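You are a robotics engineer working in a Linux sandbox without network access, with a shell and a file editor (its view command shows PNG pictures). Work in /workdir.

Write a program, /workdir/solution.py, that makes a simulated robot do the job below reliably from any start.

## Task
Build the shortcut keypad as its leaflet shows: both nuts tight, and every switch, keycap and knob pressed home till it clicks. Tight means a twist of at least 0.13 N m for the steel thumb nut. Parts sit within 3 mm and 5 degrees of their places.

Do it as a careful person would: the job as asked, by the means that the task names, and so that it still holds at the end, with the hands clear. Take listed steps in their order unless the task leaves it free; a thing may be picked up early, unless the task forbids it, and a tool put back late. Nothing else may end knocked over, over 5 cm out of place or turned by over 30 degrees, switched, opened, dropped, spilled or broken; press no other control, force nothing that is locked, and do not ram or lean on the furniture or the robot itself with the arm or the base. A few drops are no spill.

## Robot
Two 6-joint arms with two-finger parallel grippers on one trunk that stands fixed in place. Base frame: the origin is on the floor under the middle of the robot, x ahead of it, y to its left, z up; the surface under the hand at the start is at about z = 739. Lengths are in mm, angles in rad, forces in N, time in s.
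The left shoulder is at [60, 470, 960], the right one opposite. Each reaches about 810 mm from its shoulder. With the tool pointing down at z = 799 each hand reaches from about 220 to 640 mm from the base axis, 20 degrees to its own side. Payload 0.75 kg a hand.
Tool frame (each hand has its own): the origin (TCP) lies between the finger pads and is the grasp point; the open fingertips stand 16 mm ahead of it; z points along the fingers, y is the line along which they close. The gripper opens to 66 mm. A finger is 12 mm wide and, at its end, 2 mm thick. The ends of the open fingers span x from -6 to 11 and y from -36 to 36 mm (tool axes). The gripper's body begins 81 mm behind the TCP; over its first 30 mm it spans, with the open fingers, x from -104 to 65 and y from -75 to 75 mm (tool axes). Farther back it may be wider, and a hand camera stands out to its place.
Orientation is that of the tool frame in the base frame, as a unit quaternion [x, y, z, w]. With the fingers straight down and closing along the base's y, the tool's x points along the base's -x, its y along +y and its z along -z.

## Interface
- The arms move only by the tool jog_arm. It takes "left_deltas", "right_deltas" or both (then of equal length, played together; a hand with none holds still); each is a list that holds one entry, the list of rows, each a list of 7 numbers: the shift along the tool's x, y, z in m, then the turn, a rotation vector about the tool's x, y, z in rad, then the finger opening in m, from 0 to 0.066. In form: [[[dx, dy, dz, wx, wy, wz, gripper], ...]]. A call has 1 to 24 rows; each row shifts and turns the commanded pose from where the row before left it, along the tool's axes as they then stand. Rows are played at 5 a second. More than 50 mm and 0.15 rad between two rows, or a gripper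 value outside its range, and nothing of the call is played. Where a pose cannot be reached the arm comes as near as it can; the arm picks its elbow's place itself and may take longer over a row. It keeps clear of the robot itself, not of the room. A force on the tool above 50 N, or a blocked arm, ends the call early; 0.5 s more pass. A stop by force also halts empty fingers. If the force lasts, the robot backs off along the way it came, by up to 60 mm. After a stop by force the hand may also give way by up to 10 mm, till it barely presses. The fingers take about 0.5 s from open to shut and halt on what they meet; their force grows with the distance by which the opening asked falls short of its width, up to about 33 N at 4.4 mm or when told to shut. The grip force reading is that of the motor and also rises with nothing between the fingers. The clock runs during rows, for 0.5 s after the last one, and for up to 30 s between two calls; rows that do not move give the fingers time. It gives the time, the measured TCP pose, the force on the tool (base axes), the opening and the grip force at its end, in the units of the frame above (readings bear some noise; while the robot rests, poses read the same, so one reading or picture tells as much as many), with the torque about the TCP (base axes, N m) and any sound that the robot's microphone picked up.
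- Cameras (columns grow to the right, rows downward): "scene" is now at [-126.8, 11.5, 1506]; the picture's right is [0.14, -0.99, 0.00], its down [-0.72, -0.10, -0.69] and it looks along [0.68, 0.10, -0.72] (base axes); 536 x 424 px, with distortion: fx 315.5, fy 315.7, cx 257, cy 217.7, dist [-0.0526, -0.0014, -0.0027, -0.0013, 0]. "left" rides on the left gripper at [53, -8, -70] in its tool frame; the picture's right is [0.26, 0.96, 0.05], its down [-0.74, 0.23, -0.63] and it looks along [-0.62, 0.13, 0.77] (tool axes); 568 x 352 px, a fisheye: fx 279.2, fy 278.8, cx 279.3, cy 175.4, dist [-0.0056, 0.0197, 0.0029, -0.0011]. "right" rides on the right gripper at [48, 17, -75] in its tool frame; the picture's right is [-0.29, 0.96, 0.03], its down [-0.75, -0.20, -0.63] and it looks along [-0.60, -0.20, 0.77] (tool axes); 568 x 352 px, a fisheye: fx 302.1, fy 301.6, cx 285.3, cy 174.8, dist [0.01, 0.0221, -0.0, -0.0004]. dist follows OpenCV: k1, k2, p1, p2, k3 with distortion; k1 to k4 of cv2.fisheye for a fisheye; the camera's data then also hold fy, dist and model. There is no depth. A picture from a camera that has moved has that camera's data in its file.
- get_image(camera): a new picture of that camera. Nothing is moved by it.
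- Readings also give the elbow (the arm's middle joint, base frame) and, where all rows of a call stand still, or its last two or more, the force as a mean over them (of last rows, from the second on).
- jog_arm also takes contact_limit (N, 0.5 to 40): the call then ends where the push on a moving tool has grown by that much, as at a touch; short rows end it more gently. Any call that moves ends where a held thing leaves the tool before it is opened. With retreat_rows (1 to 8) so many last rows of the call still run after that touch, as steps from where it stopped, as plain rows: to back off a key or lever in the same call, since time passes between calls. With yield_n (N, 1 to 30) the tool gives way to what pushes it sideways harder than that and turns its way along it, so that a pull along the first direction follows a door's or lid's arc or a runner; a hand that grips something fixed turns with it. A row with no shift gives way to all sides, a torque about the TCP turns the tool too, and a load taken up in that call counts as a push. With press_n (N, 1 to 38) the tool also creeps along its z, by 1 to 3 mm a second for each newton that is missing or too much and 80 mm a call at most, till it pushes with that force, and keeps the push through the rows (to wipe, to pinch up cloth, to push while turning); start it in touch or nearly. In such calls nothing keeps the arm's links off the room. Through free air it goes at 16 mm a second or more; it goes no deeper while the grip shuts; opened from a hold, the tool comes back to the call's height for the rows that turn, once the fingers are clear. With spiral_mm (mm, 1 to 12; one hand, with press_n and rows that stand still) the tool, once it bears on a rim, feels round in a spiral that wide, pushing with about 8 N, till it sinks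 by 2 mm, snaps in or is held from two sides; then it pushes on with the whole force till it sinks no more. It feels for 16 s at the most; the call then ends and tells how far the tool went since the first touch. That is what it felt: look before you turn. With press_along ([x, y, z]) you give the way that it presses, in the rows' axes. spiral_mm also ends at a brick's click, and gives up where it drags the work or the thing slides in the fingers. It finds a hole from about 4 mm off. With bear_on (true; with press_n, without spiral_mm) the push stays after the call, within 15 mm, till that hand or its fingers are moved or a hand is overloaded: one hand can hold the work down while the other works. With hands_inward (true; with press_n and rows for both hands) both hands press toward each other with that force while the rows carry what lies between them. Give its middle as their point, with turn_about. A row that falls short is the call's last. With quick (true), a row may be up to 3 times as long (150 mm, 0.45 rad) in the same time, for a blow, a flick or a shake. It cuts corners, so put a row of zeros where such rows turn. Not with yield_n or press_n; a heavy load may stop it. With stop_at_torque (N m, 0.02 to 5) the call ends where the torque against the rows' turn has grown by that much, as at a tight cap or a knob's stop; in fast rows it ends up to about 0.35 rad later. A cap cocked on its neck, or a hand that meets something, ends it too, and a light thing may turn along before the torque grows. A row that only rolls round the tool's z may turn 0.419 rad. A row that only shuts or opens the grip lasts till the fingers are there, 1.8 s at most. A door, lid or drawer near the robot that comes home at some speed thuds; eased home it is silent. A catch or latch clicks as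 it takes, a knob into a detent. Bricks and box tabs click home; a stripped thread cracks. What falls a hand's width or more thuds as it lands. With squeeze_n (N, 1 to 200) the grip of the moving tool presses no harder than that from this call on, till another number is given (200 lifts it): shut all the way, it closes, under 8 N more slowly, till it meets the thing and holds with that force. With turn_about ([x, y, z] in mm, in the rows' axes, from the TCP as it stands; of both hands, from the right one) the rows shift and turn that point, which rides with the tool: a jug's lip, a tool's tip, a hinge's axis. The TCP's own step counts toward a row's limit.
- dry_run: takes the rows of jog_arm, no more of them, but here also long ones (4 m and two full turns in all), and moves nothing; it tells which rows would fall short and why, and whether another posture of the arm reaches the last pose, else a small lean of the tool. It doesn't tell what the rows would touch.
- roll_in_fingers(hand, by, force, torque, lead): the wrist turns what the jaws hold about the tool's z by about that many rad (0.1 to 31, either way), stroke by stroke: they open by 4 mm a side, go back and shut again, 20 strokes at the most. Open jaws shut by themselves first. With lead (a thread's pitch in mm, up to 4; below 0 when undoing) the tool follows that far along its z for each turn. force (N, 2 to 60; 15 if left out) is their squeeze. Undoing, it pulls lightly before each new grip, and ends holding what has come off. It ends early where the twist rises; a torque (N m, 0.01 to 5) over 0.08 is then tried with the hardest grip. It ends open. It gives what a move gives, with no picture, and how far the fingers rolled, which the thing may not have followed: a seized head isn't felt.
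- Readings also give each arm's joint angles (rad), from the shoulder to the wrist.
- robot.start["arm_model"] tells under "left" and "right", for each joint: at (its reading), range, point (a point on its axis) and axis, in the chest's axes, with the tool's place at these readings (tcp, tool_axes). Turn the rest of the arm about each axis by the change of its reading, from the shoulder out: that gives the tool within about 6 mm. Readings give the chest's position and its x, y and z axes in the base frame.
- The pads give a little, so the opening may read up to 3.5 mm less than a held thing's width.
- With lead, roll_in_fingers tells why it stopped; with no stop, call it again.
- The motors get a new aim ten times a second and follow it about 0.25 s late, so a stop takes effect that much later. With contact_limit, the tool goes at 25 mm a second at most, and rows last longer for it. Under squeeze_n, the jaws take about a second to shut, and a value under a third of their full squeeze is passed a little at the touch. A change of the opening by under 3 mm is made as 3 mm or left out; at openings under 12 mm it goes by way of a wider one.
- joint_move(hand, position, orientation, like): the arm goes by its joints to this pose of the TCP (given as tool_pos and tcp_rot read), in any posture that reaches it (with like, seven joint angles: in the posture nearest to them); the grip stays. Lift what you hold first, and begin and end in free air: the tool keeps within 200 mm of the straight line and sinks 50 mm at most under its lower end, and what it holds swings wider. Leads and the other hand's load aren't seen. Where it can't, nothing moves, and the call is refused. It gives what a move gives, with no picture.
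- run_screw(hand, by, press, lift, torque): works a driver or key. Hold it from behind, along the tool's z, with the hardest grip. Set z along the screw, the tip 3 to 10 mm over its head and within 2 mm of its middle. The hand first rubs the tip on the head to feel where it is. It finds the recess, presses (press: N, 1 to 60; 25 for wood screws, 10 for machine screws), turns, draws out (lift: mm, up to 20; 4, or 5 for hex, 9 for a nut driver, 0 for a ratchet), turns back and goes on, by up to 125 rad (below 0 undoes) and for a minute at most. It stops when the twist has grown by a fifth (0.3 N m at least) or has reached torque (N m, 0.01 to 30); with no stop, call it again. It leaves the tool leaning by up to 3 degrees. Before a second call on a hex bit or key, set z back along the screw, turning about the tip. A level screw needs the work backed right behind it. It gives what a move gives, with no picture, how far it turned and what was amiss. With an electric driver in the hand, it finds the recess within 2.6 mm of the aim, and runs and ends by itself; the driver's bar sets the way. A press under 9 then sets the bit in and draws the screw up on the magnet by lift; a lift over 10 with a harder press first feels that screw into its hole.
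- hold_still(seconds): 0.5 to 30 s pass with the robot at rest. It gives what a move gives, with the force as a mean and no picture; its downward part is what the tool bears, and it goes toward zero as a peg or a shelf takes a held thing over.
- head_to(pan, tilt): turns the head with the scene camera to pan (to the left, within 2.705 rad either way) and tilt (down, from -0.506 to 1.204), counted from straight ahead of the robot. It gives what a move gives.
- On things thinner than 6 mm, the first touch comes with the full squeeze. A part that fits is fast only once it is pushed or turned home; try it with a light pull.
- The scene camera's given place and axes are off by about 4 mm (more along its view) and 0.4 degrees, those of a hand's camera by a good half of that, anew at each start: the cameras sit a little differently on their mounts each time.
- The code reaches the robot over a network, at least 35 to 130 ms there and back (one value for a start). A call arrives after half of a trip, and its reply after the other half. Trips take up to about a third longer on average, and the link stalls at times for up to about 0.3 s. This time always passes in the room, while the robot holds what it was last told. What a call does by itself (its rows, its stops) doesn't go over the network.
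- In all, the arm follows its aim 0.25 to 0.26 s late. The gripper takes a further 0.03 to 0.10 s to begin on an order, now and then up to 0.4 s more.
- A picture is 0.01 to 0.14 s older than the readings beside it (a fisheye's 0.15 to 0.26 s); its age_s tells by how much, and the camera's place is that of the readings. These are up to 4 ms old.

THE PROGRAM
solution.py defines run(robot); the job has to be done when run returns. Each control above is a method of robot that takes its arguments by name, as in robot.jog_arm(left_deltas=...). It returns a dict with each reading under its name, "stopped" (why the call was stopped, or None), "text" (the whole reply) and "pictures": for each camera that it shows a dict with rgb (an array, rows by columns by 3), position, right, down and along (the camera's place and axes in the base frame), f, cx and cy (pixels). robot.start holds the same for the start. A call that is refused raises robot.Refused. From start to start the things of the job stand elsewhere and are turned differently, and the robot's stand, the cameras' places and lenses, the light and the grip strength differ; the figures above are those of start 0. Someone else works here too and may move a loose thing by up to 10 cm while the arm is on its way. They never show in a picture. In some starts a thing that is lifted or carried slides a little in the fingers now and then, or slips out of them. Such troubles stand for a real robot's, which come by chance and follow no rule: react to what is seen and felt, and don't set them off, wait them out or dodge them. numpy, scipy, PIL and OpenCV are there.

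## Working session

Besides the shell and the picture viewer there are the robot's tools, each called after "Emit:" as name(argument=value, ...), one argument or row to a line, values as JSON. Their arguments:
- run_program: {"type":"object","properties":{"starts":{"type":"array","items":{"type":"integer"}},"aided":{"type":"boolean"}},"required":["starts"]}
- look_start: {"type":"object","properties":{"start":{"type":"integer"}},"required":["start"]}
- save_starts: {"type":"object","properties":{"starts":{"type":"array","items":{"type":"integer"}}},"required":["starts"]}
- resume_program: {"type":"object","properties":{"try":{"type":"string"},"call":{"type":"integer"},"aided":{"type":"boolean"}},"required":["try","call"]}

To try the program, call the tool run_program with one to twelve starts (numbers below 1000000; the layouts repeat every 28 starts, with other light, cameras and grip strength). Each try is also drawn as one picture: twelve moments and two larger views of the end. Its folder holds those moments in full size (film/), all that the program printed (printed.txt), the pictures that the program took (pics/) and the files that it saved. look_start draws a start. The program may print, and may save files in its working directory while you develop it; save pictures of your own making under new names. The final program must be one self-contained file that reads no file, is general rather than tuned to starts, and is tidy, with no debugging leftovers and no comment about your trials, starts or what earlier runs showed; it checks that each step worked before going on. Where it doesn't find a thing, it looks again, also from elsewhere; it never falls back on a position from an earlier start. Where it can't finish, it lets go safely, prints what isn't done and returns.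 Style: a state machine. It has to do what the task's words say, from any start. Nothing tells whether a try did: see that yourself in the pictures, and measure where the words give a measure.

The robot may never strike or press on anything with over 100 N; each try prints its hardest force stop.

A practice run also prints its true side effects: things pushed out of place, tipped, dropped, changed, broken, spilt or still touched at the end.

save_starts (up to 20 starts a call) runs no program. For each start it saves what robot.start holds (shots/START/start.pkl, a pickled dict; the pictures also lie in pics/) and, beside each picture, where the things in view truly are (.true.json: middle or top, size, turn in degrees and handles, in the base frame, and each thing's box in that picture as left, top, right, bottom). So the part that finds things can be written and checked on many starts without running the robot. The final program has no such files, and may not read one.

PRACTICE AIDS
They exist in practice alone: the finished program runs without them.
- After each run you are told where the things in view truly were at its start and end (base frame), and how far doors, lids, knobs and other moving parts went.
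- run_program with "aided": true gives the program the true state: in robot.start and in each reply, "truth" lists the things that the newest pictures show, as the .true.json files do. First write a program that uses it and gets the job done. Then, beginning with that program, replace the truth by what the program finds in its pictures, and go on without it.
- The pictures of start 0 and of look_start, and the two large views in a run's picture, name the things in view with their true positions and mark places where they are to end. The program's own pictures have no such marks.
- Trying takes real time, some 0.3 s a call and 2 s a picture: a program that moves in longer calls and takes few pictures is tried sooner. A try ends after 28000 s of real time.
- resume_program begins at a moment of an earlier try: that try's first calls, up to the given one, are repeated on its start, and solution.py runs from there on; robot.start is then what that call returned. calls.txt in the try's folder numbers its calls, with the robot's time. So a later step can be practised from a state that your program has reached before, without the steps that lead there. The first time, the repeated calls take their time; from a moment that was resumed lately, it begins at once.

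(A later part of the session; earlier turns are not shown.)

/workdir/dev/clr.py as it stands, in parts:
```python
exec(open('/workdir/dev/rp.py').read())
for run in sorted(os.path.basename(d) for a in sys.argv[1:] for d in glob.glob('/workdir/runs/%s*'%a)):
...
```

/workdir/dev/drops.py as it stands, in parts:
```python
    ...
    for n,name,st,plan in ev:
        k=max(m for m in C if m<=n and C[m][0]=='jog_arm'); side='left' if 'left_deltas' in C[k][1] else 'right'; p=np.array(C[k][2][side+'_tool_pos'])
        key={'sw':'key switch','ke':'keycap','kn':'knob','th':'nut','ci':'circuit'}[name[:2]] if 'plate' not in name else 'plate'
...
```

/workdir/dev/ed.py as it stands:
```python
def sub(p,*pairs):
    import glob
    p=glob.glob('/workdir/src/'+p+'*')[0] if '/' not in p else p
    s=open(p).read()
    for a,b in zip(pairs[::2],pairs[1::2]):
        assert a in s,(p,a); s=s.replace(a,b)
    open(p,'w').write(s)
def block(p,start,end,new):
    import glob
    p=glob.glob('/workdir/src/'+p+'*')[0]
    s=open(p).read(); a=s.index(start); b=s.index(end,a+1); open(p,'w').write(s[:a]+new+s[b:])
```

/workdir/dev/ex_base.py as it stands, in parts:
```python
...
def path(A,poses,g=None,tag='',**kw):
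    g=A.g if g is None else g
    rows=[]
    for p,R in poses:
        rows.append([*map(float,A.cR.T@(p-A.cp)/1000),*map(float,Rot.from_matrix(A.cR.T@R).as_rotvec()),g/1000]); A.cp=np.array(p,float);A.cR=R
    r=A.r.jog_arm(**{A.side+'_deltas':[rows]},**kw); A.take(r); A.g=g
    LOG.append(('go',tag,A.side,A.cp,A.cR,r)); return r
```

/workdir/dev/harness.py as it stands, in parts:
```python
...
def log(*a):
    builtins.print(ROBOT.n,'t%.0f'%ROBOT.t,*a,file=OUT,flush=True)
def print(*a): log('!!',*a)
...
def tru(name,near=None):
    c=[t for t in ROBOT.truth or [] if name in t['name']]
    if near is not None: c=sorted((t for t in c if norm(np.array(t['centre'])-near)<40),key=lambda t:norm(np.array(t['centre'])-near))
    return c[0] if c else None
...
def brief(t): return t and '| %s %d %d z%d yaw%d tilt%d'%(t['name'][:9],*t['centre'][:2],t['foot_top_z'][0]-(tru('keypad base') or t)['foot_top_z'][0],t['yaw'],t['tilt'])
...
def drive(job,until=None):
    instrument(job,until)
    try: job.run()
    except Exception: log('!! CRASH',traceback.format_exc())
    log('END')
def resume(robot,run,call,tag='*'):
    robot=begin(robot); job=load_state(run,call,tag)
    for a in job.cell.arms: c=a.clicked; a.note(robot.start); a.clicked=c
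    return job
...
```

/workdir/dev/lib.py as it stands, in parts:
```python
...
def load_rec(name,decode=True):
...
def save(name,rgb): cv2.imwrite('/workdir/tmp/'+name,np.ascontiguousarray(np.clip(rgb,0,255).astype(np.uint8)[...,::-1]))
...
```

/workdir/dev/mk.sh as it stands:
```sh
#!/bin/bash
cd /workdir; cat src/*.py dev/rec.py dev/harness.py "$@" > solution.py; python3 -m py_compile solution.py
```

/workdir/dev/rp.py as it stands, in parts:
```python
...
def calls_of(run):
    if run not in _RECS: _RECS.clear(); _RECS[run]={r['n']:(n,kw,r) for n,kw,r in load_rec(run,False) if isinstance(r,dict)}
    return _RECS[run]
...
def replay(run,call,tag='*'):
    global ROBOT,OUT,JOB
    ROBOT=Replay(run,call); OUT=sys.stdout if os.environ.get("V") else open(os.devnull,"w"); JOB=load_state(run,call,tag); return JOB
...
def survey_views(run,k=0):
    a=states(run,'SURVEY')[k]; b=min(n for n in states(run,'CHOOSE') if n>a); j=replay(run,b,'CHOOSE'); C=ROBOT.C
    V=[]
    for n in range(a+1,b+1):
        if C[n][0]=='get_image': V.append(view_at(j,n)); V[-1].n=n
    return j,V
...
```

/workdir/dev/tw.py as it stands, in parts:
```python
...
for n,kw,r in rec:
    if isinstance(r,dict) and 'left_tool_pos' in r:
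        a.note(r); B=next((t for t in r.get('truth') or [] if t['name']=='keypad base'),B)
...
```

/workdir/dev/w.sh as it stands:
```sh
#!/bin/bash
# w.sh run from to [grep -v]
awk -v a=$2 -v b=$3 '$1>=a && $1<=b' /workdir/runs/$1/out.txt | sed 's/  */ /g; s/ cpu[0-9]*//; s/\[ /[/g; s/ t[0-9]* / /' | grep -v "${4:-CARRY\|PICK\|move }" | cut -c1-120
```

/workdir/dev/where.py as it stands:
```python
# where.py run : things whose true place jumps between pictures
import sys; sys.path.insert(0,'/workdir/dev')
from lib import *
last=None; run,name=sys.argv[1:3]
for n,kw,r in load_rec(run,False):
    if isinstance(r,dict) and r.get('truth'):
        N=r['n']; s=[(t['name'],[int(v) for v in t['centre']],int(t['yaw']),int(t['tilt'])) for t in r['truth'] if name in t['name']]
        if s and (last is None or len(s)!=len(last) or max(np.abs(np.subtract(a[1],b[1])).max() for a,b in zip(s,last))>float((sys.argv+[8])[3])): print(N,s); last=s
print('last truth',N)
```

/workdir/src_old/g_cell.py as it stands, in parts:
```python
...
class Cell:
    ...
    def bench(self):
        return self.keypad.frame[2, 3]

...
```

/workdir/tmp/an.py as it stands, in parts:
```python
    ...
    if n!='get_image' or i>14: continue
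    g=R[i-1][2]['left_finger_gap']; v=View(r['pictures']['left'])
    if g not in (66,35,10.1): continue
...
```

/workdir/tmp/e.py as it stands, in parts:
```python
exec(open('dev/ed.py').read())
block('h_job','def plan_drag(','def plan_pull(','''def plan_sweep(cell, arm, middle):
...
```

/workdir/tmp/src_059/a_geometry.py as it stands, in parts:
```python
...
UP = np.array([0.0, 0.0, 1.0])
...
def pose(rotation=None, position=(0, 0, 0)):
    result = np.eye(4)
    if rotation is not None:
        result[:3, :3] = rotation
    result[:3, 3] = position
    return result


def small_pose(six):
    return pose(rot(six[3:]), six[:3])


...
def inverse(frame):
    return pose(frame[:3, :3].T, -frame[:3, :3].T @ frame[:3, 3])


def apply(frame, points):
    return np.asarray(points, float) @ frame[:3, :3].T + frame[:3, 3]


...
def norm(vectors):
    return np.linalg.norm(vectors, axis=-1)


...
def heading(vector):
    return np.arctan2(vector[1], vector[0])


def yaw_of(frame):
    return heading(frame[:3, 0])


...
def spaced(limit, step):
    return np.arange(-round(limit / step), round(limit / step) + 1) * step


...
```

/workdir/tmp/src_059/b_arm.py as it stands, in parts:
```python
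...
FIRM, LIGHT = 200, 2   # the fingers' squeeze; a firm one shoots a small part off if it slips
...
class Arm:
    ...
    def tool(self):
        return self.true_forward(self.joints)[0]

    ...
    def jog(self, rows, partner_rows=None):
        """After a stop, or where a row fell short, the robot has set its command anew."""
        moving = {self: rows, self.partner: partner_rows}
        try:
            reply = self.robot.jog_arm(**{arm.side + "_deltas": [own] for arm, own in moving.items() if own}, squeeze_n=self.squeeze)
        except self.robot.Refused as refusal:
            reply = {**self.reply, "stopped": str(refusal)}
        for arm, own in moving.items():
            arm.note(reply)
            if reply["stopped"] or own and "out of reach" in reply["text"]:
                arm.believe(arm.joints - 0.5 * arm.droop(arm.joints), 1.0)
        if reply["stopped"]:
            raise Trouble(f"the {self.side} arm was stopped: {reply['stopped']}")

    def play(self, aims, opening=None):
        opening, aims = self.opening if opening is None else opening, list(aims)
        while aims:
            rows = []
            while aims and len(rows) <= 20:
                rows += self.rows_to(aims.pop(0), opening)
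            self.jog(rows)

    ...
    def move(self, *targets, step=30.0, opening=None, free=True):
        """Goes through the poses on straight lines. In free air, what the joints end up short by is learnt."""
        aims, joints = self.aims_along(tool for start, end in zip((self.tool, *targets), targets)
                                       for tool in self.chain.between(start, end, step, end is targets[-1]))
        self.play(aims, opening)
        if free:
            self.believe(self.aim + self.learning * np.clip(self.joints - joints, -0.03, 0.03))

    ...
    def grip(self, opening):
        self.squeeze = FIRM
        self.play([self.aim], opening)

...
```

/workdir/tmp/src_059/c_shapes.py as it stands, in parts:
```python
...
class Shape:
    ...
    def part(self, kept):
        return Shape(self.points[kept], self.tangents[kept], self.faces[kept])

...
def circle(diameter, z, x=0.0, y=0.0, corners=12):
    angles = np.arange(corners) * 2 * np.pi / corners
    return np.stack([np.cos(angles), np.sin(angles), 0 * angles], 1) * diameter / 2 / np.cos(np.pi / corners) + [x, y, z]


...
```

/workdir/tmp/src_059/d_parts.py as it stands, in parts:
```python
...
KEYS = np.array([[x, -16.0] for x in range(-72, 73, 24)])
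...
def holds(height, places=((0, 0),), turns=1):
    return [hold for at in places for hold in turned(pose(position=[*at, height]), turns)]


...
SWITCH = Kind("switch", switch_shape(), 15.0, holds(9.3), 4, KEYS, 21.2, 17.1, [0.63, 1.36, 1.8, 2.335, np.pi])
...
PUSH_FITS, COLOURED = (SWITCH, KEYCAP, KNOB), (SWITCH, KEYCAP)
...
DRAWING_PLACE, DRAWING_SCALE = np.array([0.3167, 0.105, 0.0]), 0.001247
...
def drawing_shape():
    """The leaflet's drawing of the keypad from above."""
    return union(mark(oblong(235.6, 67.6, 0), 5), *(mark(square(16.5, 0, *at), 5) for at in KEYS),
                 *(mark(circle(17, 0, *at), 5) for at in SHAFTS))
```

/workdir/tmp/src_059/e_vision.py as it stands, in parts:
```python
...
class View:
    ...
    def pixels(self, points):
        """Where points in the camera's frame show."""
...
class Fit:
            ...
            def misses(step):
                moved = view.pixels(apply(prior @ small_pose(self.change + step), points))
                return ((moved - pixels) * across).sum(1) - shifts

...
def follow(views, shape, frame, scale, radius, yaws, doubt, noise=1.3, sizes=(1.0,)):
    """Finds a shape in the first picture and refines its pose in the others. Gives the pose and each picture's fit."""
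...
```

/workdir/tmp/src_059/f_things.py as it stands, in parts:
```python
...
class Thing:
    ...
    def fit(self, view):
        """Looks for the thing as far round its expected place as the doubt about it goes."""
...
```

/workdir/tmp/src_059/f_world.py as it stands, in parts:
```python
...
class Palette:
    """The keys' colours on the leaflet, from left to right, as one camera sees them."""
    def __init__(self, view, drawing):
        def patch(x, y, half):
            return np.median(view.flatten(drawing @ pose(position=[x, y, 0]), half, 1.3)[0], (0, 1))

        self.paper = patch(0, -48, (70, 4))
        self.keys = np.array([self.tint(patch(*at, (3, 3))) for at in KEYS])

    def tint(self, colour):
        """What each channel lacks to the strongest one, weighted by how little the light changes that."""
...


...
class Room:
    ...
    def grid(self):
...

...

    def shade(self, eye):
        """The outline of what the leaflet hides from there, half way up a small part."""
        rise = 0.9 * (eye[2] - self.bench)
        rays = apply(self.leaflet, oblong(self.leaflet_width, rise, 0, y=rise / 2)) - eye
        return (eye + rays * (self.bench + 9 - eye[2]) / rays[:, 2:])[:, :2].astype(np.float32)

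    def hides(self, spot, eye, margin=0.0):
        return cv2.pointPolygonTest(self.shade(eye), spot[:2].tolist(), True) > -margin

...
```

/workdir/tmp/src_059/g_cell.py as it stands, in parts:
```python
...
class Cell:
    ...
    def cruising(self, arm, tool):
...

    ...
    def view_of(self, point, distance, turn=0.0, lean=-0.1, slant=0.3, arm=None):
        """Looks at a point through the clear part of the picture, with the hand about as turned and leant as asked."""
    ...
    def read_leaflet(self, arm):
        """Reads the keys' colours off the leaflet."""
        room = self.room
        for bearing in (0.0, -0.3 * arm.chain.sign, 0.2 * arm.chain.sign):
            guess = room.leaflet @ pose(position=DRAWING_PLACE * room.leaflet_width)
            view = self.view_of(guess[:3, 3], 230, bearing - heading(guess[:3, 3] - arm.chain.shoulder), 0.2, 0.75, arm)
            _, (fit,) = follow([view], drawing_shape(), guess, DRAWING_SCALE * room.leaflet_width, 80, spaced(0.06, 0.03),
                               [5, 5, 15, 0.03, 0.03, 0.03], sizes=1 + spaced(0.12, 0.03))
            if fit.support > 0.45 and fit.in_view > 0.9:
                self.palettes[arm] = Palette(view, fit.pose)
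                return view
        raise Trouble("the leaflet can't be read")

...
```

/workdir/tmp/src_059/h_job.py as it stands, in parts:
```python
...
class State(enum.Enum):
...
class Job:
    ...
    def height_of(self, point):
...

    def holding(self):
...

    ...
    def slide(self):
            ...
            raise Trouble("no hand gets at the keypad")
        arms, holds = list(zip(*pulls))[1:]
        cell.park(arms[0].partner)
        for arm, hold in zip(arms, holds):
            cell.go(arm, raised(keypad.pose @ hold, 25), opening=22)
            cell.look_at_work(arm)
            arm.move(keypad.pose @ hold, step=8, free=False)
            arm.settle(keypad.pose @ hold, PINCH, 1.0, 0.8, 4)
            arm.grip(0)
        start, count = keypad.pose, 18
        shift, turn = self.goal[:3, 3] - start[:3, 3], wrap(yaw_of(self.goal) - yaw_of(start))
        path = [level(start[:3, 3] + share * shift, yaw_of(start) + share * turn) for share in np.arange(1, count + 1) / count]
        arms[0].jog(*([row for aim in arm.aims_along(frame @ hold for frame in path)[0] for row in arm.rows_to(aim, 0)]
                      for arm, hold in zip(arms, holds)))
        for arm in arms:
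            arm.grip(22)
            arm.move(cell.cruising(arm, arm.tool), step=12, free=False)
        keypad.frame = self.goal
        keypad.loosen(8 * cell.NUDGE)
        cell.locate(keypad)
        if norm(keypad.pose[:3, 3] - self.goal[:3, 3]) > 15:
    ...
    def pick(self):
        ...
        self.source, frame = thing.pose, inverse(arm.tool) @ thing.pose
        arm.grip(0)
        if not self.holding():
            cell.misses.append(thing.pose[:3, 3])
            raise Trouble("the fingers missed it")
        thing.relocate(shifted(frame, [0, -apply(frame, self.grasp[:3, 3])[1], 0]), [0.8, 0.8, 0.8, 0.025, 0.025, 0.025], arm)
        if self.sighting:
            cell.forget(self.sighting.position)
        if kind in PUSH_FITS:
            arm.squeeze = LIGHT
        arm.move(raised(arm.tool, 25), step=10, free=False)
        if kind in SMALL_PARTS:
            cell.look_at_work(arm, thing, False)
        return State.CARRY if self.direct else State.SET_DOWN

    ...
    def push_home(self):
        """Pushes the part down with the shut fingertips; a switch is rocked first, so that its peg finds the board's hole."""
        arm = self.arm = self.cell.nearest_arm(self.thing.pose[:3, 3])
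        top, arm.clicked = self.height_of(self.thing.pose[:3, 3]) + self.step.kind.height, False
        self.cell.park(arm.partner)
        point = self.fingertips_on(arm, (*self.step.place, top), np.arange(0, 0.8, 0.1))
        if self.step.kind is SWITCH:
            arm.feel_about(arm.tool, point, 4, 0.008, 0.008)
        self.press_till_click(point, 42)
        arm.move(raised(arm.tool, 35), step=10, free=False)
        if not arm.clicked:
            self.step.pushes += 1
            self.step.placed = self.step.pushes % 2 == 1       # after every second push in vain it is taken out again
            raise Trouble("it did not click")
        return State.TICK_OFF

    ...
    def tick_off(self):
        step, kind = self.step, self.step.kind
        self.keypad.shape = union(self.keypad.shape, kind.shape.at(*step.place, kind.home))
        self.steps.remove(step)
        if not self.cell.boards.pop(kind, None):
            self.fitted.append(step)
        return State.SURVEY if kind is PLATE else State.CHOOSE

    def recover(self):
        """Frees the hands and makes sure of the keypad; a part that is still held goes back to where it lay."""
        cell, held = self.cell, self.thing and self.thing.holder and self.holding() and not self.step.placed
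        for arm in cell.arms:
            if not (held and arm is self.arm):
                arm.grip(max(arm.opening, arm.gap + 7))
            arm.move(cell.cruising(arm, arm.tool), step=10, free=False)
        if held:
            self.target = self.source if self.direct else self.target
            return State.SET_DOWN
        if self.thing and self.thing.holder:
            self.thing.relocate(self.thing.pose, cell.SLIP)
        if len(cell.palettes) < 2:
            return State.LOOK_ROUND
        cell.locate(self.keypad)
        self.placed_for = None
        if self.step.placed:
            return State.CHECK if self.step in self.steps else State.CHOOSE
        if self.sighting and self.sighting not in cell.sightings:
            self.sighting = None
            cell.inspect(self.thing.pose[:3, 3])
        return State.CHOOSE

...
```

```bash
cd /workdir && cat > tmp/a.py <<'E'
exec(open('/workdir/dev/rp.py').read())
run='059_start72'
j0=replay(run,39,'SURVEY'); L,W=j0.room.leaflet,j0.room.leaflet_width
j,V=survey_views(run,0); builtins.print(len(V),W,L[:3,3],yaw_of(L),j.room.leaflet_width,j.room.leaflet[:3,3],yaw_of(j.room.leaflet))
guess=L@pose(position=DRAWING_PLACE*W); ims=[]
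for v in V[10:13]:
    _,(fit,)=follow([v], drawing_shape(), guess, DRAWING_SCALE*W, 80, spaced(0.06, 0.03),[5, 5, 15, 0.03, 0.03, 0.03], sizes=1 + spaced(0.12, 0.03))
    builtins.print(v.n,v.arm.side,fit.support,fit.in_view)
    im=np.ascontiguousarray(v.lens['rgb']).astype(np.uint8).copy()
    for u in v.pixels(apply(fit.pose,fit.points)): cv2.circle(im,(int(u[0]),int(u[1])),1,(0,255,0),-1)
    for u in v.pixels(apply(inverse(v.camera)@guess,drawing_shape().points*DRAWING_SCALE*W)): cv2.circle(im,(int(u[0]),int(u[1])),0,(255,0,0),-1)
    ims.append(im[::-1,::-1])
save('m.png',grid(ims[:2],2))
E
python3 tmp/a.py
```

```text
27 431.111872567721 [ 580.6  -133.19  742.52] -1.8133123705312708 425.6787100107296 [ 570.43 -139.99  745.93] -1.8177266760196544
61 right 0.9659463245201617 1.0
65 left 0.3321585385981199 0.9
67 left 0.7899892891761523 1.0
```

View /workdir/tmp/m.png

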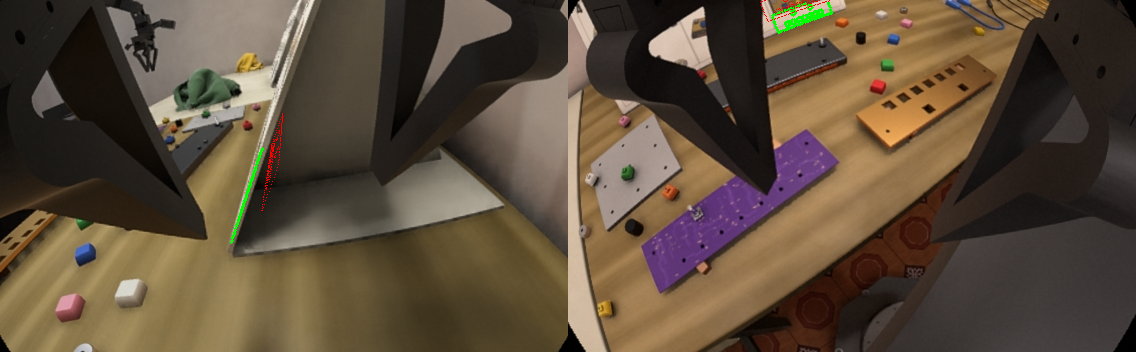

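```bash
cd /workdir && python3 - <<'E'
exec(open('dev/ed.py').read())
sub('f_world','''    def shade(self, eye):
        """The outline of what the leaflet hides from there, half way up a small part."""''','''    def shade(self, eye, height=0.0):
        """The outline of what the leaflet hides from there at this height, or half way up a small part on the bench."""''',
'''(self.bench + 9 - eye[2]) / rays[:, 2:])''','''(max(height, self.bench + 9) - eye[2]) / rays[:, 2:])''',
'''cv2.pointPolygonTest(self.shade(eye), spot''','''cv2.pointPolygonTest(self.shade(eye, spot[2]), spot''',
'''        self.keys = np.array([self.tint(patch(*at, (3, 3))) for at in KEYS])
''','''        self.keys = np.array([self.tint(patch(*at, (3, 3))) for at in KEYS])
        self.distinct = all(norm(one - other) > 0.25 for one, other in itertools.combinations(self.keys, 2))
''')
sub('g_cell','''            view = self.view_of(guess[:3, 3], 230, bearing - heading(guess[:3, 3] - arm.chain.shoulder), 0.2, 0.75, arm)
''','''            front = apply(guess, 15 * UP)
            view = self.view_of(front, 220, bearing - heading(front - arm.chain.shoulder), 0.2, 0.75, arm)
''','''            if fit.support > 0.45 and fit.in_view > 0.9:
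                self.palettes[arm] = Palette(view, fit.pose)
''','''            palette = Palette(view, fit.pose)
            if fit.support > 0.45 and fit.in_view > 0.9 and palette.distinct:
                self.palettes[arm] = palette
''')
E
bash dev/w.sh 059_start124 1195 1335 "move \|CARRY\|unsett\|FIND" | cut -c1-120
```

```text
1197 at [-1.3 -1.1 21.5 -1.3 1. 0. ] | yellow ke 386 60 z20 yaw93 tilt7
1200 at [-0.6 -1.3 21.4 -1.3 1.2 -0.3] | yellow ke 386 59 z20 yaw92 tilt7
1205 at [-0.7 -4.7 23.8 -2.7 1.9 -0.1] | yellow ke 382 59 z22 yaw92 tilt8
1208 at [-2.4 -0.9 21.2 -1.9 2.4 0.1] | yellow ke 386 61 z20 yaw93 tilt8
1211 at [-1.4 -1.3 21. -2.1 2.5 -0. ] | yellow ke 386 60 z20 yaw92 tilt8
1211 ROCK switch 3
1213 PRESS switch 3
1214 press 8 [-1.8 -1.2 21.2 -2.4 2.7 0.2] [-4.1, 6.0, 9.6]
1215 press 14 [-1.8 -1.2 21.1 -2.4 2.7 0.2] [3.0, -3.7, 15.0]
1216 press 20 [-2. -1.1 20.9 -2.3 2.8 0.2] [6.2, -6.8, 23.4]
1217 press 26 [-2. -1.1 20.9 -2.4 2.6 0.2] [-0.8, 2.4, 24.6]
1218 press 1.0 [-1.9 -1.2 20.9 -2.8 2.9 0. ] [-4.8, 6.7, 6.1]
1221 CHECK switch 3
1225 fit part s0.46 v1.00 m0.8 [0.7 0. -0.9 -0.1 -0.1 0.2]
1225 sits [0.2 0.4 18.3 1.2 -0.2 1. ] | yellow ke 388 58 z16 yaw93 tilt20
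1225 PUSH_HOME switch 3
1231 press 8 [0.3 0.4 18.3 1.2 -0.2 1. ] [3.2, -3.7, 9.3]
1232 press 14 [0.3 0.4 18.3 1.2 -0.2 1. ] [2.5, -3.4, 13.4]
1233 press 20 [0.3 0.4 18.3 1.2 -0.2 1. ] [3.6, -4.6, 20.7]
1234 press 26 [0.3 0.4 18.3 1.2 -0.2 1. ] [-2.9, 2.7, 21.1]
1235 press 30 [0.3 0.4 18.3 1.2 -0.2 1. ] [5.7, -5.9, 29.4]
1236 press 34 [0.3 0.4 18.3 1.2 -0.2 1. ] [2.5, -2.8, 36.1]
1237 press 38 [0.3 0.4 18.3 1.2 -0.2 1. ] [0.5, -1.0, 36.8]
1238 press 42 [0.3 0.4 18.3 1.2 -0.2 1. ] [7.1, -10.3, 43.9]
1239 press 1.0 [0.3 0.4 18.3 1.2 -0.2 1. ] [-4.9, 3.0, 7.0]
1240 !! switch 3: it did not click
1240 RECOVER switch 3
1246 CHECK switch 3
1250 fit part s0.50 v1.00 m1.0 [-3.2 -1.3 7.5 0.9 -0.1 0.6]
1250 fit part s0.44 v1.00 m0.6 [0.2 -0.3 0.1 -0.1 0. -0.2]
1250 sits [-0.1 0.4 18.3 0.8 -0. 0.4] | yellow ke 388 58 z16 yaw93 tilt20
1250 PUSH_HOME switch 3
1256 press 8 [-0. 0.4 18.2 0.8 -0. 0.5] [6.5, -7.9, 13.7]
1257 press 14 [-0. 0.4 18.2 0.8 -0. 0.5] [5.2, -5.9, 19.7]
1258 press 20 [-0. 0.4 18.2 0.8 -0. 0.5] [5.8, -8.5, 24.8]
1259 press 26 [-0. 0.4 18.2 0.8 -0. 0.5] [2.5, -1.3, 29.4]
1260 press 30 [-0. 0.4 18.2 0.8 -0. 0.5] [5.4, -7.1, 31.2]
1261 press 34 [-0. 0.4 18.2 0.8 -0. 0.5] [8.0, -8.9, 39.1]
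1262 press 38 [-0. 0.4 18.2 0.8 -0. 0.5] [2.7, -4.3, 38.4]
1263 press 42 [-0. 0.4 18.2 0.8 -0. 0.5] [7.6, -8.3, 46.0]
1264 press 1.0 [-0. 0.4 18.2 0.8 -0. 0.5] [-4.4, 5.3, 8.8]
1265 !! switch 3: it did not click
1265 RECOVER switch 3
1277 inspect switch 0.60 tip0.0 [385.7 58. 19.2] col3 0.71
1283 inspect switch 0.59 tip0.0 [384.8 58. 19.7] col3 0.77
1283 PLAN left direct lean 0.09 at [395. 55. 773.] hind 0.72
1283 PICK switch 3
1298 >> heard: snap
1298 gap 9.4
1299 >> stopped in row 4 (left hand): the held thing left the tool; the commanded pose is now the measured one
1299 !! switch 3: the left arm was stopped: stopped in row 4 (left hand): the held thing left the tool; the commanded po
1299 RECOVER switch 3
1311 inspect switch 0.64 tip0.0 [387.7 58.3 16.7] col3 0.58
1317 inspect switch 0.59 tip0.0 [387.8 58.3 16.5] col3 0.67
1317 PLAN left direct lean 0.00 at [388. 54. 771.] hind 0.00
1317 PICK switch 3
1328 gap 12.2
1329 >> stopped in row 4 (left hand): the held thing left the tool; the commanded pose is now the measured one
1329 !! switch 3: the left arm was stopped: stopped in row 4 (left hand): the held thing left the tool; the commanded po
1329 RECOVER switch 3
```

```bash
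cd /workdir && bash dev/w.sh 059_start124 1162 1197 "move \|unsett\|FIND" | cut -c1-110; echo; bash dev/w.sh 059_start124 690 1162 "move \|fit \|CARRY\|  at\|unsett\|press\| at \[\|twist\|FIND" | cut -c1-90; echo;  bash dev/w.sh 059_start86 975 1010 "move \|unsett\|FIND" | cut -c1-110; python3 dev/where.py 059_start86 "white key s" 6 | tail -12
```

```text
1162 CHECK switch 2
1162 sits [0.1 0.2 16.4 -0. -0.4 0.1] | orange ke 386 81 z16 yaw3 tilt0
1162 !! done switch 2 11.0
1168 inspect switch 0.66 tip0.0 [555. 353.4 0.8] col3 0.62
1168 PLAN left direct lean -0.10 at [557. 349. 755.] hind 0.44
1168 PICK switch 3
1180 gap 12.2
1182 at [-285.4 183.7 25.7 -1.3 1. 18.2] | yellow ke 555 354 z23 yaw111 tilt6
1182 CARRY switch 3
1184 at [-0.6 -0.6 46. -0.2 -0.1 0.2] | yellow ke 386 59 z43 yaw93 tilt5
1186 at [0.4 0.1 30.7 -0.1 -0.2 0.2] | yellow ke 387 58 z29 yaw93 tilt5
1186 SEAT switch 3
1188 at [-0.4 3. 21.4 0.6 0.2 0. ] | yellow ke 390 59 z20 yaw93 tilt5
1191 at [-1.5 0.5 20.5 -0.8 0.5 0.1] | yellow ke 387 60 z19 yaw93 tilt6
1194 at [-0.1 -1.3 21.3 -1.3 0.6 -0.2] | yellow ke 386 59 z20 yaw92 tilt6
1197 at [-1.3 -1.1 21.5 -1.3 1. 0. ] | yellow ke 386 60 z20 yaw93 tilt7

703 parts 15 of 93 missing [] worst 0.89 scale 0.926
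709 inspect thumb nut 0.62 tip1.6 [590.8 256.8 8.2] col1 0.57
709 SURVEY switch 2
763 parts 15 of 97 missing [] worst 0.74 scale 0.926
770 inspect thumb nut 0.61 tip1.6 [588.8 256.4 6.3] col1 0.70
770 SURVEY switch 2
822 parts 15 of 99 missing [] worst 0.92 scale 0.926
830 inspect thumb nut 0.14 tip0.0 [177. -305.3 0.3] col1 1.89
841 inspect keycap 0.00 tip1.9 [221.5 117.7 4.9] col7 2.84
841 SURVEY switch 2
894 parts 15 of 107 missing [] worst 0.72 scale 0.926
900 inspect thumb nut 0.61 tip1.6 [590.2 256.4 7.8] col1 0.63
908 inspect thumb nut 0.14 tip0.0 [228.7 -426.8 6.9] col1 2.44
908 SURVEY switch 2
960 parts 15 of 110 missing [] worst 0.88 scale 0.925
968 inspect thumb nut 0.21 tip0.0 [192.1 -267.3 -0.5] col1 1.91
976 inspect switch 0.24 tip0.0 [189.1 -308.5 -3. ] col7 1.95
984 inspect thumb nut 0.44 tip1.6 [197.7 -329.8 1.5] col1 1.47
993 inspect switch 0.53 tip0.0 [588.3 262.3 3.7] col2 0.96
993 PICK switch 2
998 !! switch 2: it is no longer there
998 RECOVER switch 2
1010 inspect thumb nut 0.58 tip1.6 [598.7 254.7 4.7] col1 0.58
1010 SURVEY switch 2
1066 parts 15 of 103 missing [] worst 0.67 scale 0.925
1073 inspect switch 0.63 tip1.8 [579.6 296.5 1.2] col2 0.67
1073 PICK switch 2
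1084 gap 13.2
1086 SET_DOWN switch 2
1099 inspect switch 0.80 tip1.8 [359.1 291.9 0.1] col2 0.37
1105 inspect switch 0.76 tip1.8 [359.2 291.9 0.2] col2 0.46
1105 PICK switch 2
1114 gap 13.2
1116 SET_DOWN switch 2
1131 inspect switch 0.78 tip0.6 [357.6 291.1 -0.1] col2 0.36
1137 inspect switch 0.74 tip0.6 [357.5 291.2 -0.4] col2 0.48
1137 PICK switch 2
1145 gap 13.0
1152 SEAT switch 2
1157 PRESS switch 2
1158 >> heard: snap
1162 CHECK switch 2
1162 sits [0.1 0.2 16.4 -0. -0.4 0.1] | orange ke 386 81 z16 yaw3 tilt0
1162 !! done switch 2 11.0

981 inspect switch 0.61 tip0.0 [522.8 304.3 5.5] col7 0.49
981 PLAN left via [365. -54.] lean -0.30 at [520. 309. 762.] hind 0.19
981 PICK switch 7
988 gap 12.4
990 fit part s0.49 v0.56 m1.1 [0.3 0.7 -2.5 -0.7 1.4 -0.4]
990 at [690.1 268.8 -730.6 -1.3 1. 60.1] | white key 523 298 z29 yaw-60 tilt0
990 SET_DOWN switch 7
992 >> heard: thud | stopped in row 21 (left hand): the held thing left the tool; the commanded pose is now th
992 !! switch 7: the left arm was stopped: stopped in row 21 (left hand): the held thing left the tool; the co
992 RECOVER switch 7
1005 inspect keycap 0.69 tip0.0 [369.5 4.8 -1.2] col2 0.41
0 [('white key switch', [523, 298, 744], -60, 0)]
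989 [('white key switch', [523, 298, 768], -60, 0)]
991 [('white key switch', [456, 150, 800], 166, 32)]
992 [('white key switch', [338, -280, 30], 112, 99)]
993 [('white key switch', [456, -603, 2], 176, 124)]
last truth 2179
```

```bash
cd /workdir && cat > tmp/a.py <<'E'
exec(open('/workdir/dev/rp.py').read())
C=calls_of('059_start86')
for n in range(988,994):
    nm,kw,r=C[n]
    if nm=='jog_arm':
        t=[t for t in r.get('truth') or [] if 'white key s' in t['name']]
        builtins.print(n,r['t'],kw['squeeze_n'],len(kw['left_deltas'][0]),r['left_tool_pos'],r['left_finger_gap'],r['left_gripper_force'],t and (t[0]['centre'],t[0]['tilt'])); builtins.print('   ',r['text'][:200].replace('\n',' '))
j=replay('059_start86',990,'SET_DOWN')
R=np.array(C[991][1]['left_deltas'][0]+C[992][1]['left_deltas'][0]); T=j.arm.command
for r in R:
    T=T@small_pose(np.r_[r[:3]*1000,r[3:6]]); builtins.print(T[:3,3].round().astype(int).tolist(),'%.2f'%norm(r[3:6]),end='; ')
E
python3 tmp/a.py; ls runs/059_start86/film | head -20
```

```text
988 1692.8 200 1 [521.9, 305.0, 762.1] 12.4 33.3 ([524.0, 298.0, 744.0], 0)
    t: 1692.8 left_tool_pos: [521.9, 305.0, 762.1] left_tcp_rot: [0.869, -0.468, 0.137, 0.077] left_contact_force: [2.9, -0.3, 4.9] left_mean force: [1.99, 0.25, 3.42] left_torque: [-0.04, 0.3, -0.06] lef
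989 1694.5 2 5 [521.5, 304.6, 785.7] 13.6 4.5 ([523.0, 298.0, 768.0], 0)
    t: 1694.5 left_tool_pos: [521.5, 304.6, 785.7] left_tcp_rot: [0.869, -0.469, 0.136, 0.078] left_contact_force: [-0.6, 0.5, -5.2] left_torque: [-0.02, -0.28, 0.07] left_finger_gap: 13.6 left_gripper_fo
991 1699.7 2 21 [453.5, 153.2, 818.0] 13.6 4.3 ([456.0, 150.0, 800.0], 32)
    t: 1699.7 left_tool_pos: [453.5, 153.2, 818.0] left_tcp_rot: [0.129, 0.98, -0.101, 0.11] left_contact_force: [-7.2, 5.9, 1.6] left_torque: [-0.13, -0.16, 0.03] left_finger_gap: 13.6 left_gripper_force
992 1705.2 2 21 [380.8, -4.7, 817.6] 0.8 0.1 ([338.0, -280.0, 30.0], 99)
    t: 1705.2 left_tool_pos: [380.8, -4.7, 817.6] left_tcp_rot: [0.975, 0.172, 0.091, 0.109] left_contact_force: [3.4, -5.3, 1.3] left_torque: [0.24, 0.17, 0.02] left_finger_gap: 0.8 left_gripper_force: 0
993 1706.3 200 1 [380.3, -4.3, 817.9] 7.6 0.1 ([456.0, -603.0, 2.0], 124)
    t: 1706.3 left_tool_pos: [380.3, -4.3, 817.9] left_tcp_rot: [0.975, 0.172, 0.089, 0.108] left_contact_force: [3.2, -4.4, 1.2] left_mean force: [-0.84, 0.77, -0.15] left_torque: [0.21, 0.15, 0.04] left
[530, 301, 843] 0.01; [523, 293, 839] 0.14; [519, 286, 839] 0.12; [516, 278, 839] 0.12; [513, 270, 839] 0.12; [509, 263, 839] 0.12; [506, 255, 839] 0.12; [502, 247, 839] 0.12; [499, 240, 839] 0.12; [495, 232, 839] 0.12; [492, 224, 839] 0.12; [490, 216, 837] 0.12; [487, 208, 834] 0.12; [482, 202, 827] 0.12; [478, 194, 824] 0.12; [474, 187, 825] 0.12; [471, 179, 825] 0.12; [467, 171, 825] 0.12; [463, 164, 824] 0.12; [459, 157, 824] 0.12; [456, 149, 824] 0.12; [452, 142, 824] 0.12; [448, 134, 824] 0.12; [445, 127, 824] 0.12; [442, 119, 824] 0.12; [438, 112, 824] 0.12; [434, 104, 824] 0.12; [431, 96, 825] 0.12; [427, 89, 824] 0.12; [424, 81, 825] 0.12; [420, 74, 825] 0.12; [417, 66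, 825] 0.12; [413, 59, 825] 0.12; [410, 51, 825] 0.12; [406, 44, 825] 0.12; [403, 36, 825] 0.12; [399, 29, 825] 0.12; [396, 21, 825] 0.12; [392, 14, 825] 0.12; [389, 7, 825] 0.12; [385, -1, 825] 0.12; [382, -8, 825] 0.12; 00_0s.png
01_86s.png
02_211s.png
03_331s.png
04_634s.png
05_976s.png
06_1340s.png
07_1869s.png
08_2573s.png
09_3046s.png
10_3565s.png
11_4154s.png
```

```bash
cd /workdir && python3 - <<'E'
exec(open('dev/ed.py').read())
sub('h_job','''        top, arm.clicked = self.height_of(self.thing.pose[:3, 3]) + self.step.kind.height, False
''','''        top = self.height_of(self.thing.pose[:3, 3]) + self.step.kind.height
''','''        arm.grip(0)
        if not self.holding():
            cell.misses.append(thing.pose[:3, 3])''','''        arm.grip(0)
        if self.step.pushes and arm.clicked:        # it sat askew, and the grip has brought it home
            return State.RECOVER
        if not self.holding():
            cell.misses.append(thing.pose[:3, 3])''','''        if kind in PUSH_FITS:
            arm.squeeze = LIGHT''','''        if kind in PUSH_FITS and not self.step.pushes:
            arm.squeeze = LIGHT''','''        if self.step.placed:
            return State.CHECK if''','''        if self.step.placed or self.step.pushes and self.arm.clicked:
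            return State.CHECK if''','''        self.steps.remove(step)
''','''        self.steps.remove(step)
        self.arm.clicked = self.arm.partner.clicked = False
''')
E
cat > dev/ex22.py <<'E'
Z=5.0; LIGHT=2
for lie in SWITCH.lies[:1]: lie.holds=holds(Z)
def until(j):
    return j.state in (State.SEAT,State.CHOOSE)
def run(robot):
    j=resume(robot,'056_start65',499,'PLAN'); drive(j,until)
E
bash dev/mk.sh dev/ex22.py
```

```text
(no output)
```

Emit:
resume_program(
  try="056_start65",
  call=499,
  aided=true,
)

```text
start 65: the program ran to its end; ended at 855 s after 13 calls; force stops 0; side effects: kp switch blue is still touched; picture: runs/060_start65/film.png
truly, at the start (base frame, mm): keypad base middle [474.0, 52.0, 751.0], turned 91.0 degrees; keypad circuit board middle [282.0, 250.0, 756.0], turned -92.0 degrees; switch plate middle [339.0, -83.0, 749.0], turned -73.0 degrees; steel thumb nut middle [371.0, 158.0, 742.0], turned 155.0 degrees; steel thumb nut middle [483.0, -131.0, 742.0], turned 83.0 degrees; blue key switch middle [418.0, 355.0, 752.0], turned -9.0 degrees; orange key switch middle [479.0, 200.0, 746.0], turned 19.0 degrees; yellow key switch middle [447.0, 198.0, 746.0], turned 23.0 degrees; pink key switch middle [291.0, 372.0, 746.0], turned -170.0 degrees; red key switch middle [390.0, 100.0, 746.0], turned -83.0 degrees; white key switch middle [352.0, 264.0, 746.0], turned -72.0 degrees; blue keycap middle [438.0, -112.0, 742.0], turned -113.0 degrees; orange keycap middle [337.0, -217.0, 742.0], turned 6.0 degrees; yellow keycap middle [408.0, 62.0, 742.0], turned -135.0 degrees; green keycap middle [542.0, 83.0, 742.0], turned 103.0 degrees; pink keycap middle [540.0, -142.0, 742.0], turned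 -77.0 degrees
truly, at the end (base frame, mm): keypad base middle [466.0, 24.0, 751.0], turned 89.0 degrees; keypad circuit board middle [466.0, 24.0, 765.0], turned 89.0 degrees; switch plate middle [465.0, 24.0, 759.0], turned 89.0 degrees; steel thumb nut middle [456.0, 117.0, 766.0], turned -49.0 degrees; steel thumb nut middle [453.0, -69.0, 766.0], turned -88.0 degrees; blue key switch middle [480.0, -44.0, 776.0], turned -1.0 degrees; blue keycap middle [388.0, -404.0, 742.0], turned 180.0 degrees; orange keycap middle [337.0, -217.0, 742.0], turned 6.0 degrees; yellow keycap middle [408.0, 62.0, 742.0], turned -135.0 degrees; green keycap middle [542.0, 83.0, 742.0], turned 103.0 degrees; pink keycap middle [540.0, -142.0, 742.0], turned -77.0 degrees; red keycap middle [548.0, -174.0, 742.0], turned -79.0 degrees; white keycap middle [550.0, -28.0, 742.0], turned 138.0 degrees; black knob middle [266.0, -83.0, 745.0], turned -35.0 degrees; black knob middle [482.0, -279.0, 745.0], turned -36.0 degrees; board rest middle [341.0, -83.0, 742.0], turned -74.0 degrees
```

```bash
cd /workdir; bash dev/w.sh 060_start65 495 560 XXX; python3 dev/where.py 060_start65 "blue key s" 3
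```

```text
499 PLAN left direct lean -0.60 at [425. 363. 761.] hind 0.33
499 PICK switch 1
506 gap 13.3
508 at [398.1 68.7 31.4 -0.8 -0.4 -7.5] | blue key 420 356 z30 yaw-9 tilt0
508 CARRY switch 1
510 at [2.6 1.8 44.7 0.4 -0.2 0. ] | blue key 478 -41 z42 yaw-1 tilt1
512 at [-0.7 -0.7 32.3 -0.2 0.2 0. ] | blue key 480 -44 z31 yaw-1 tilt0
512 END
0 [('blue key switch', [418, 355, 752], -9, 0)]
507 [('blue key switch', [420, 356, 775], -9, 0)]
509 [('blue key switch', [478, -41, 788], -1, 1)]
511 [('blue key switch', [480, -44, 776], -1, 0)]
last truth 512
```

```bash
cd /workdir && cat > dev/ex22.py <<'E'
Z=5.0; LIGHT=2
for lie in SWITCH.lies[:1]: lie.holds=holds(Z)
def until(j):
    if j.state in (State.CARRY,State.SET_DOWN):
        a=j.arm; A=j.cell.cruising(a,a.tool); 
        for i in range(30):
            try: a.move(pose(A[:3,:3],[400,(200,100)[i%2],A[2,3]]),step=8)
            except Trouble as e: log('DROP'); break
            t=tru('blue key s'); log(' in hand',apply(inverse(a.tool),np.array(t['centre'])).round(),t['tilt'],a.gap)
        a.play([a.aim]*10); log('hand',a.tool[:3,3].round(),brief(tru('blue key s')))
        return True
def run(robot):
    j=resume(robot,'056_start65',499,'PLAN'); drive(j,until)
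E
bash dev/mk.sh dev/ex22.py
```

```text
(no output)
```

Emit:
resume_program(
  try="056_start65",
  call=499,
  aided=true,
)

```text
start 65: the program ran to its end; ended at 965 s after 43 calls; force stops 0; side effects: kp switch blue is still touched; picture: runs/061_start65/film.png
truly, at the start (base frame, mm): keypad base middle [474.0, 52.0, 751.0], turned 91.0 degrees; keypad circuit board middle [282.0, 250.0, 756.0], turned -92.0 degrees; switch plate middle [339.0, -83.0, 749.0], turned -73.0 degrees; steel thumb nut middle [371.0, 158.0, 742.0], turned 155.0 degrees; steel thumb nut middle [483.0, -131.0, 742.0], turned 83.0 degrees; blue key switch middle [418.0, 355.0, 752.0], turned -9.0 degrees; orange key switch middle [479.0, 200.0, 746.0], turned 19.0 degrees; yellow key switch middle [447.0, 198.0, 746.0], turned 23.0 degrees; pink key switch middle [291.0, 372.0, 746.0], turned -170.0 degrees; red key switch middle [390.0, 100.0, 746.0], turned -83.0 degrees; white key switch middle [352.0, 264.0, 746.0], turned -72.0 degrees; blue keycap middle [438.0, -112.0, 742.0], turned -113.0 degrees; orange keycap middle [337.0, -217.0, 742.0], turned 6.0 degrees; yellow keycap middle [408.0, 62.0, 742.0], turned -135.0 degrees; green keycap middle [542.0, 83.0, 742.0], turned 103.0 degrees; pink keycap middle [540.0, -142.0, 742.0], turned -77.0 degrees
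truly, at the end (base frame, mm): keypad base middle [466.0, 24.0, 751.0], turned 89.0 degrees; keypad circuit board middle [466.0, 24.0, 765.0], turned 89.0 degrees; switch plate middle [465.0, 24.0, 759.0], turned 89.0 degrees; steel thumb nut middle [453.0, -69.0, 766.0], turned -88.0 degrees; blue key switch middle [395.0, 94.0, 808.0], turned -9.0 degrees; orange key switch middle [479.0, 200.0, 746.0], turned 19.0 degrees; yellow key switch middle [447.0, 198.0, 746.0], turned 23.0 degrees; green key switch middle [573.0, 353.0, 746.0], turned -147.0 degrees; pink key switch middle [291.0, 372.0, 746.0], turned -170.0 degrees; red key switch middle [390.0, 100.0, 746.0], turned -83.0 degrees; white key switch middle [352.0, 264.0, 746.0], turned -72.0 degrees; blue keycap middle [388.0, -404.0, 742.0], turned 180.0 degrees; orange keycap middle [337.0, -217.0, 742.0], turned 6.0 degrees; yellow keycap middle [408.0, 62.0, 742.0], turned -135.0 degrees; green keycap middle [542.0, 83.0, 742.0], turned 103.0 degrees; pink keycap middle [540.0, -142.0, 742.0], turned -77.0 degrees
```

```bash
cd /workdir; bash dev/w.sh 061_start65 505 560 "move "
```

```text
508 gap 13.3
510 at [397.5 72.2 33.1 -0.4 -0.1 -7.4] | blue key 417 355 z31 yaw-9 tilt0
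512 in hand [2. 5. 11.] 1 14.3
513 in hand [2. 5. 11.] 1 14.3
514 in hand [2. 4. 11.] 0 14.3
515 in hand [-0. 4. 14.] 1 14.3
516 in hand [0. 5. 13.] 1 14.3
517 in hand [1. 5. 13.] 1 14.3
518 in hand [-0. 5. 14.] 0 14.3
519 in hand [0. 4. 13.] 1 14.3
520 in hand [-0. 5. 14.] 1 14.3
521 in hand [-0. 5. 13.] 1 14.3
522 in hand [0. 4. 14.] 1 14.3
523 in hand [-0. 5. 13.] 1 14.3
524 in hand [0. 5. 14.] 0 14.3
525 in hand [1. 4. 13.] 1 14.3
526 in hand [0. 5. 13.] 1 14.3
527 in hand [-0. 5. 13.] 1 14.3
528 in hand [0. 4. 14.] 0 14.3
529 in hand [0. 4. 13.] 1 14.3
530 in hand [1. 5. 13.] 1 14.3
531 in hand [-0. 5. 14.] 1 14.3
532 in hand [-0. 5. 13.] 1 14.3
533 in hand [0. 4. 14.] 1 14.3
534 in hand [-0. 5. 13.] 1 14.3
535 in hand [0. 4. 13.] 1 14.3
536 in hand [1. 5. 13.] 1 14.3
537 in hand [0. 4. 13.] 1 14.3
538 in hand [0. 4. 13.] 0 14.3
539 in hand [-0. 4. 13.] 1 14.3
540 in hand [-0. 5. 13.] 1 14.3
541 in hand [-0. 4. 13.] 1 14.3
542 hand [400. 101. 819.] | blue key 395 94 z62 yaw-9 tilt1
542 END
```

```bash
cd /workdir && cat > dev/slides.py <<'E'
import sys,glob,re; sys.path.insert(0,'/workdir/dev')
from lib import *
from scipy.spatial.transform import Rotation as Ro
import collections
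cnt=collections.Counter(); out=[]
for f in sorted(g for a in sys.argv[1:] for g in glob.glob('/workdir/runs/%s*/out.txt'%a)):
    run=f.split('/')[-2]; L=[l.split() for l in open(f).read().split('\n')]
    L=[w for w in L if len(w)>3 and w[0].isdigit() and (w[2].isupper() and w[2]!='PLAN' or w[2]=='gap')]
    C={r['n']:(n,kw,r) for n,kw,r in load_rec(run,False) if isinstance(r,dict) and n=='jog_arm'}
    for g,w,nx in zip(L,L[1:],L[2:]):
        if w[2] in('CARRY','SET_DOWN') and g[2]=='gap' and int(g[0]) in C:
            name=' '.join(w[3:-1]); key={'sw':'key switch','ke':'keycap','kn':'knob','th':'nut','ci':'circuit'}[name[:2]] if 'plate' not in name else 'plate'
            side='left' if 'left_deltas' in C[int(g[0])][1] else 'right'; P=[]
            for m in range(int(g[0]),int(w[0])+4):
                if m in C and m<=int(nx[0]):
                    r=C[m][2]; p=np.array(r[side+'_tool_pos']); T=[t for t in r.get('truth') or [] if key in t['name'] and np.linalg.norm(t['centre']-p)<32]
                    if T: P.append(Ro.from_quat(r[side+'_tcp_rot']).inv().apply(T[0]['centre']-p)[2])
            cnt[key]+=1
            if len(P)>1 and key not in('plate','circuit') and max(np.diff(P))>2.0: print(run[:3],run[9:],w[0],key,np.round(P,1))
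print(cnt)
E
python3 dev/slides.py 051 052 056 059 | head -60
```

```text
051 50 926 key switch [13.7 13.9 18.9 19.8]
051 50 1011 key switch [13.3 13.1 15.5 15.3]
051 50 1127 keycap [13.2 12.3 11.9 22.4]
051 50 1238 keycap [12.5 12.3 11.9 22.6]
051 52 1034 key switch [17.3 17.4 15.4 18.4]
051 52 1113 keycap [12.6 13.2 15.7 27.5]
051 52 1159 keycap [13.7 13.  12.9 29.1]
051 52 1222 keycap [14.  13.3 12.9 26.5]
051 53 199 key switch [14.  13.7 15.7 15.5]
051 53 296 keycap [12.1 11.6 17. ]
051 53 975 key switch [17.7 17.8 15.9 26.7]
051 53 1848 keycap [14.6 13.9 17.  16.7]
051 53 1898 keycap [13.1 12.5 14.9 14.9]
051 55 798 key switch [15.8 15.6 18.5 18.6]
051 55 899 key switch [16.5 16.5 19.3 18.9]
051 55 1424 keycap [11.5 10.9 16.3 15.7]
051 56 140 keycap [11.  11.8 13.8 15.3]
051 56 171 keycap [12.1 12.5 15.4 15.1]
051 56 452 nut [15.3 15.5 18.4 17.7]
051 56 1070 key switch [10.7 11.1 17.5 17.5]
051 56 1103 keycap [11.4 11.6 14.6 13.9]
051 56 1138 keycap [ 9.7  9.6 14.2 14.3]
051 56 1230 keycap [15.8 15.8 14.5 24.6]
051 57 784 key switch [14.  14.  16.1 15.6]
051 57 846 key switch [13.  12.9 15.9 16.2]
051 57 1222 keycap [12.1 12.5 12.7 28.4]
052 53 768 key switch [15.4 15.7 18.5 17.9]
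052 54 267 key switch [ 2.9 15.7 14.6 14.2]
052 54 330 key switch [12.2 11.9 17.2 17. ]
052 54 398 key switch [15.  14.9 18.6 17.8]
052 54 467 key switch [-4.7 14.2 14.4 14.6]
052 54 597 key switch [13.4 13.  17.  17.3]
052 54 662 key switch [14.9 14.5 17.5 18.6]
052 54 724 key switch [10.6 10.3 12.7 13.3]
052 54 759 key switch [14.3 14.3 18.2 17.9]
056 63 870 keycap [13.  13.2 11.9 28.4]
056 64 166 key switch [14.3 14.2 19.1 19.3]
056 64 1677 keycap [13.7 14.2 19.8 21. ]
056 65 1596 keycap [14.  14.2 16.2 16. ]
056 66 743 key switch [15.9 16.1 18.5 18.4]
056 66 1136 keycap [15.  14.6 17.1 16.6]
056 67 1151 key switch [12.3 13.2 15.4 15.7]
056 67 1437 keycap [12.4 13.3 16.3 17. ]
056 69 330 keycap [10.4 11.1 16.7 16.1]
056 69 416 nut [12.1 10.9 14.7 17.6]
056 84 174 keycap [12.3 12.2 15.1 14.8]
056 84 942 key switch [12.9 13.1 15.2 15.4]
056 84 1129 key switch [16.8 17.9 15.8 19.2]
056 84 1231 keycap [ 9.9  9.7 11.9 14.1 13.9]
056 84 1283 keycap [12.6 12.9 15.1 15.5]
056 84 1445 keycap [12.6 13.3 15.9 15.1]
056 96 1319 key switch [19.5 18.8 11.4 27.7]
059 124 2033 keycap [14.9 14.   9.4 28.8]
059 71 1012 keycap [13.8 14.  17.9 18.2]
059 71 1041 keycap [13.9 14.  15.5 19. ]
059 72 2912 key switch [17.1 16.9 17.2 22.1]
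059 72 3738 keycap [13.1 13.4 12.  22.4]
059 72 3836 keycap [12.5 13.2 11.1 23.5]
059 86 1868 keycap [15.  14.8 17.3 17.8]
059 87 816 key switch [14.5 13.8 11.2 28.8]
```

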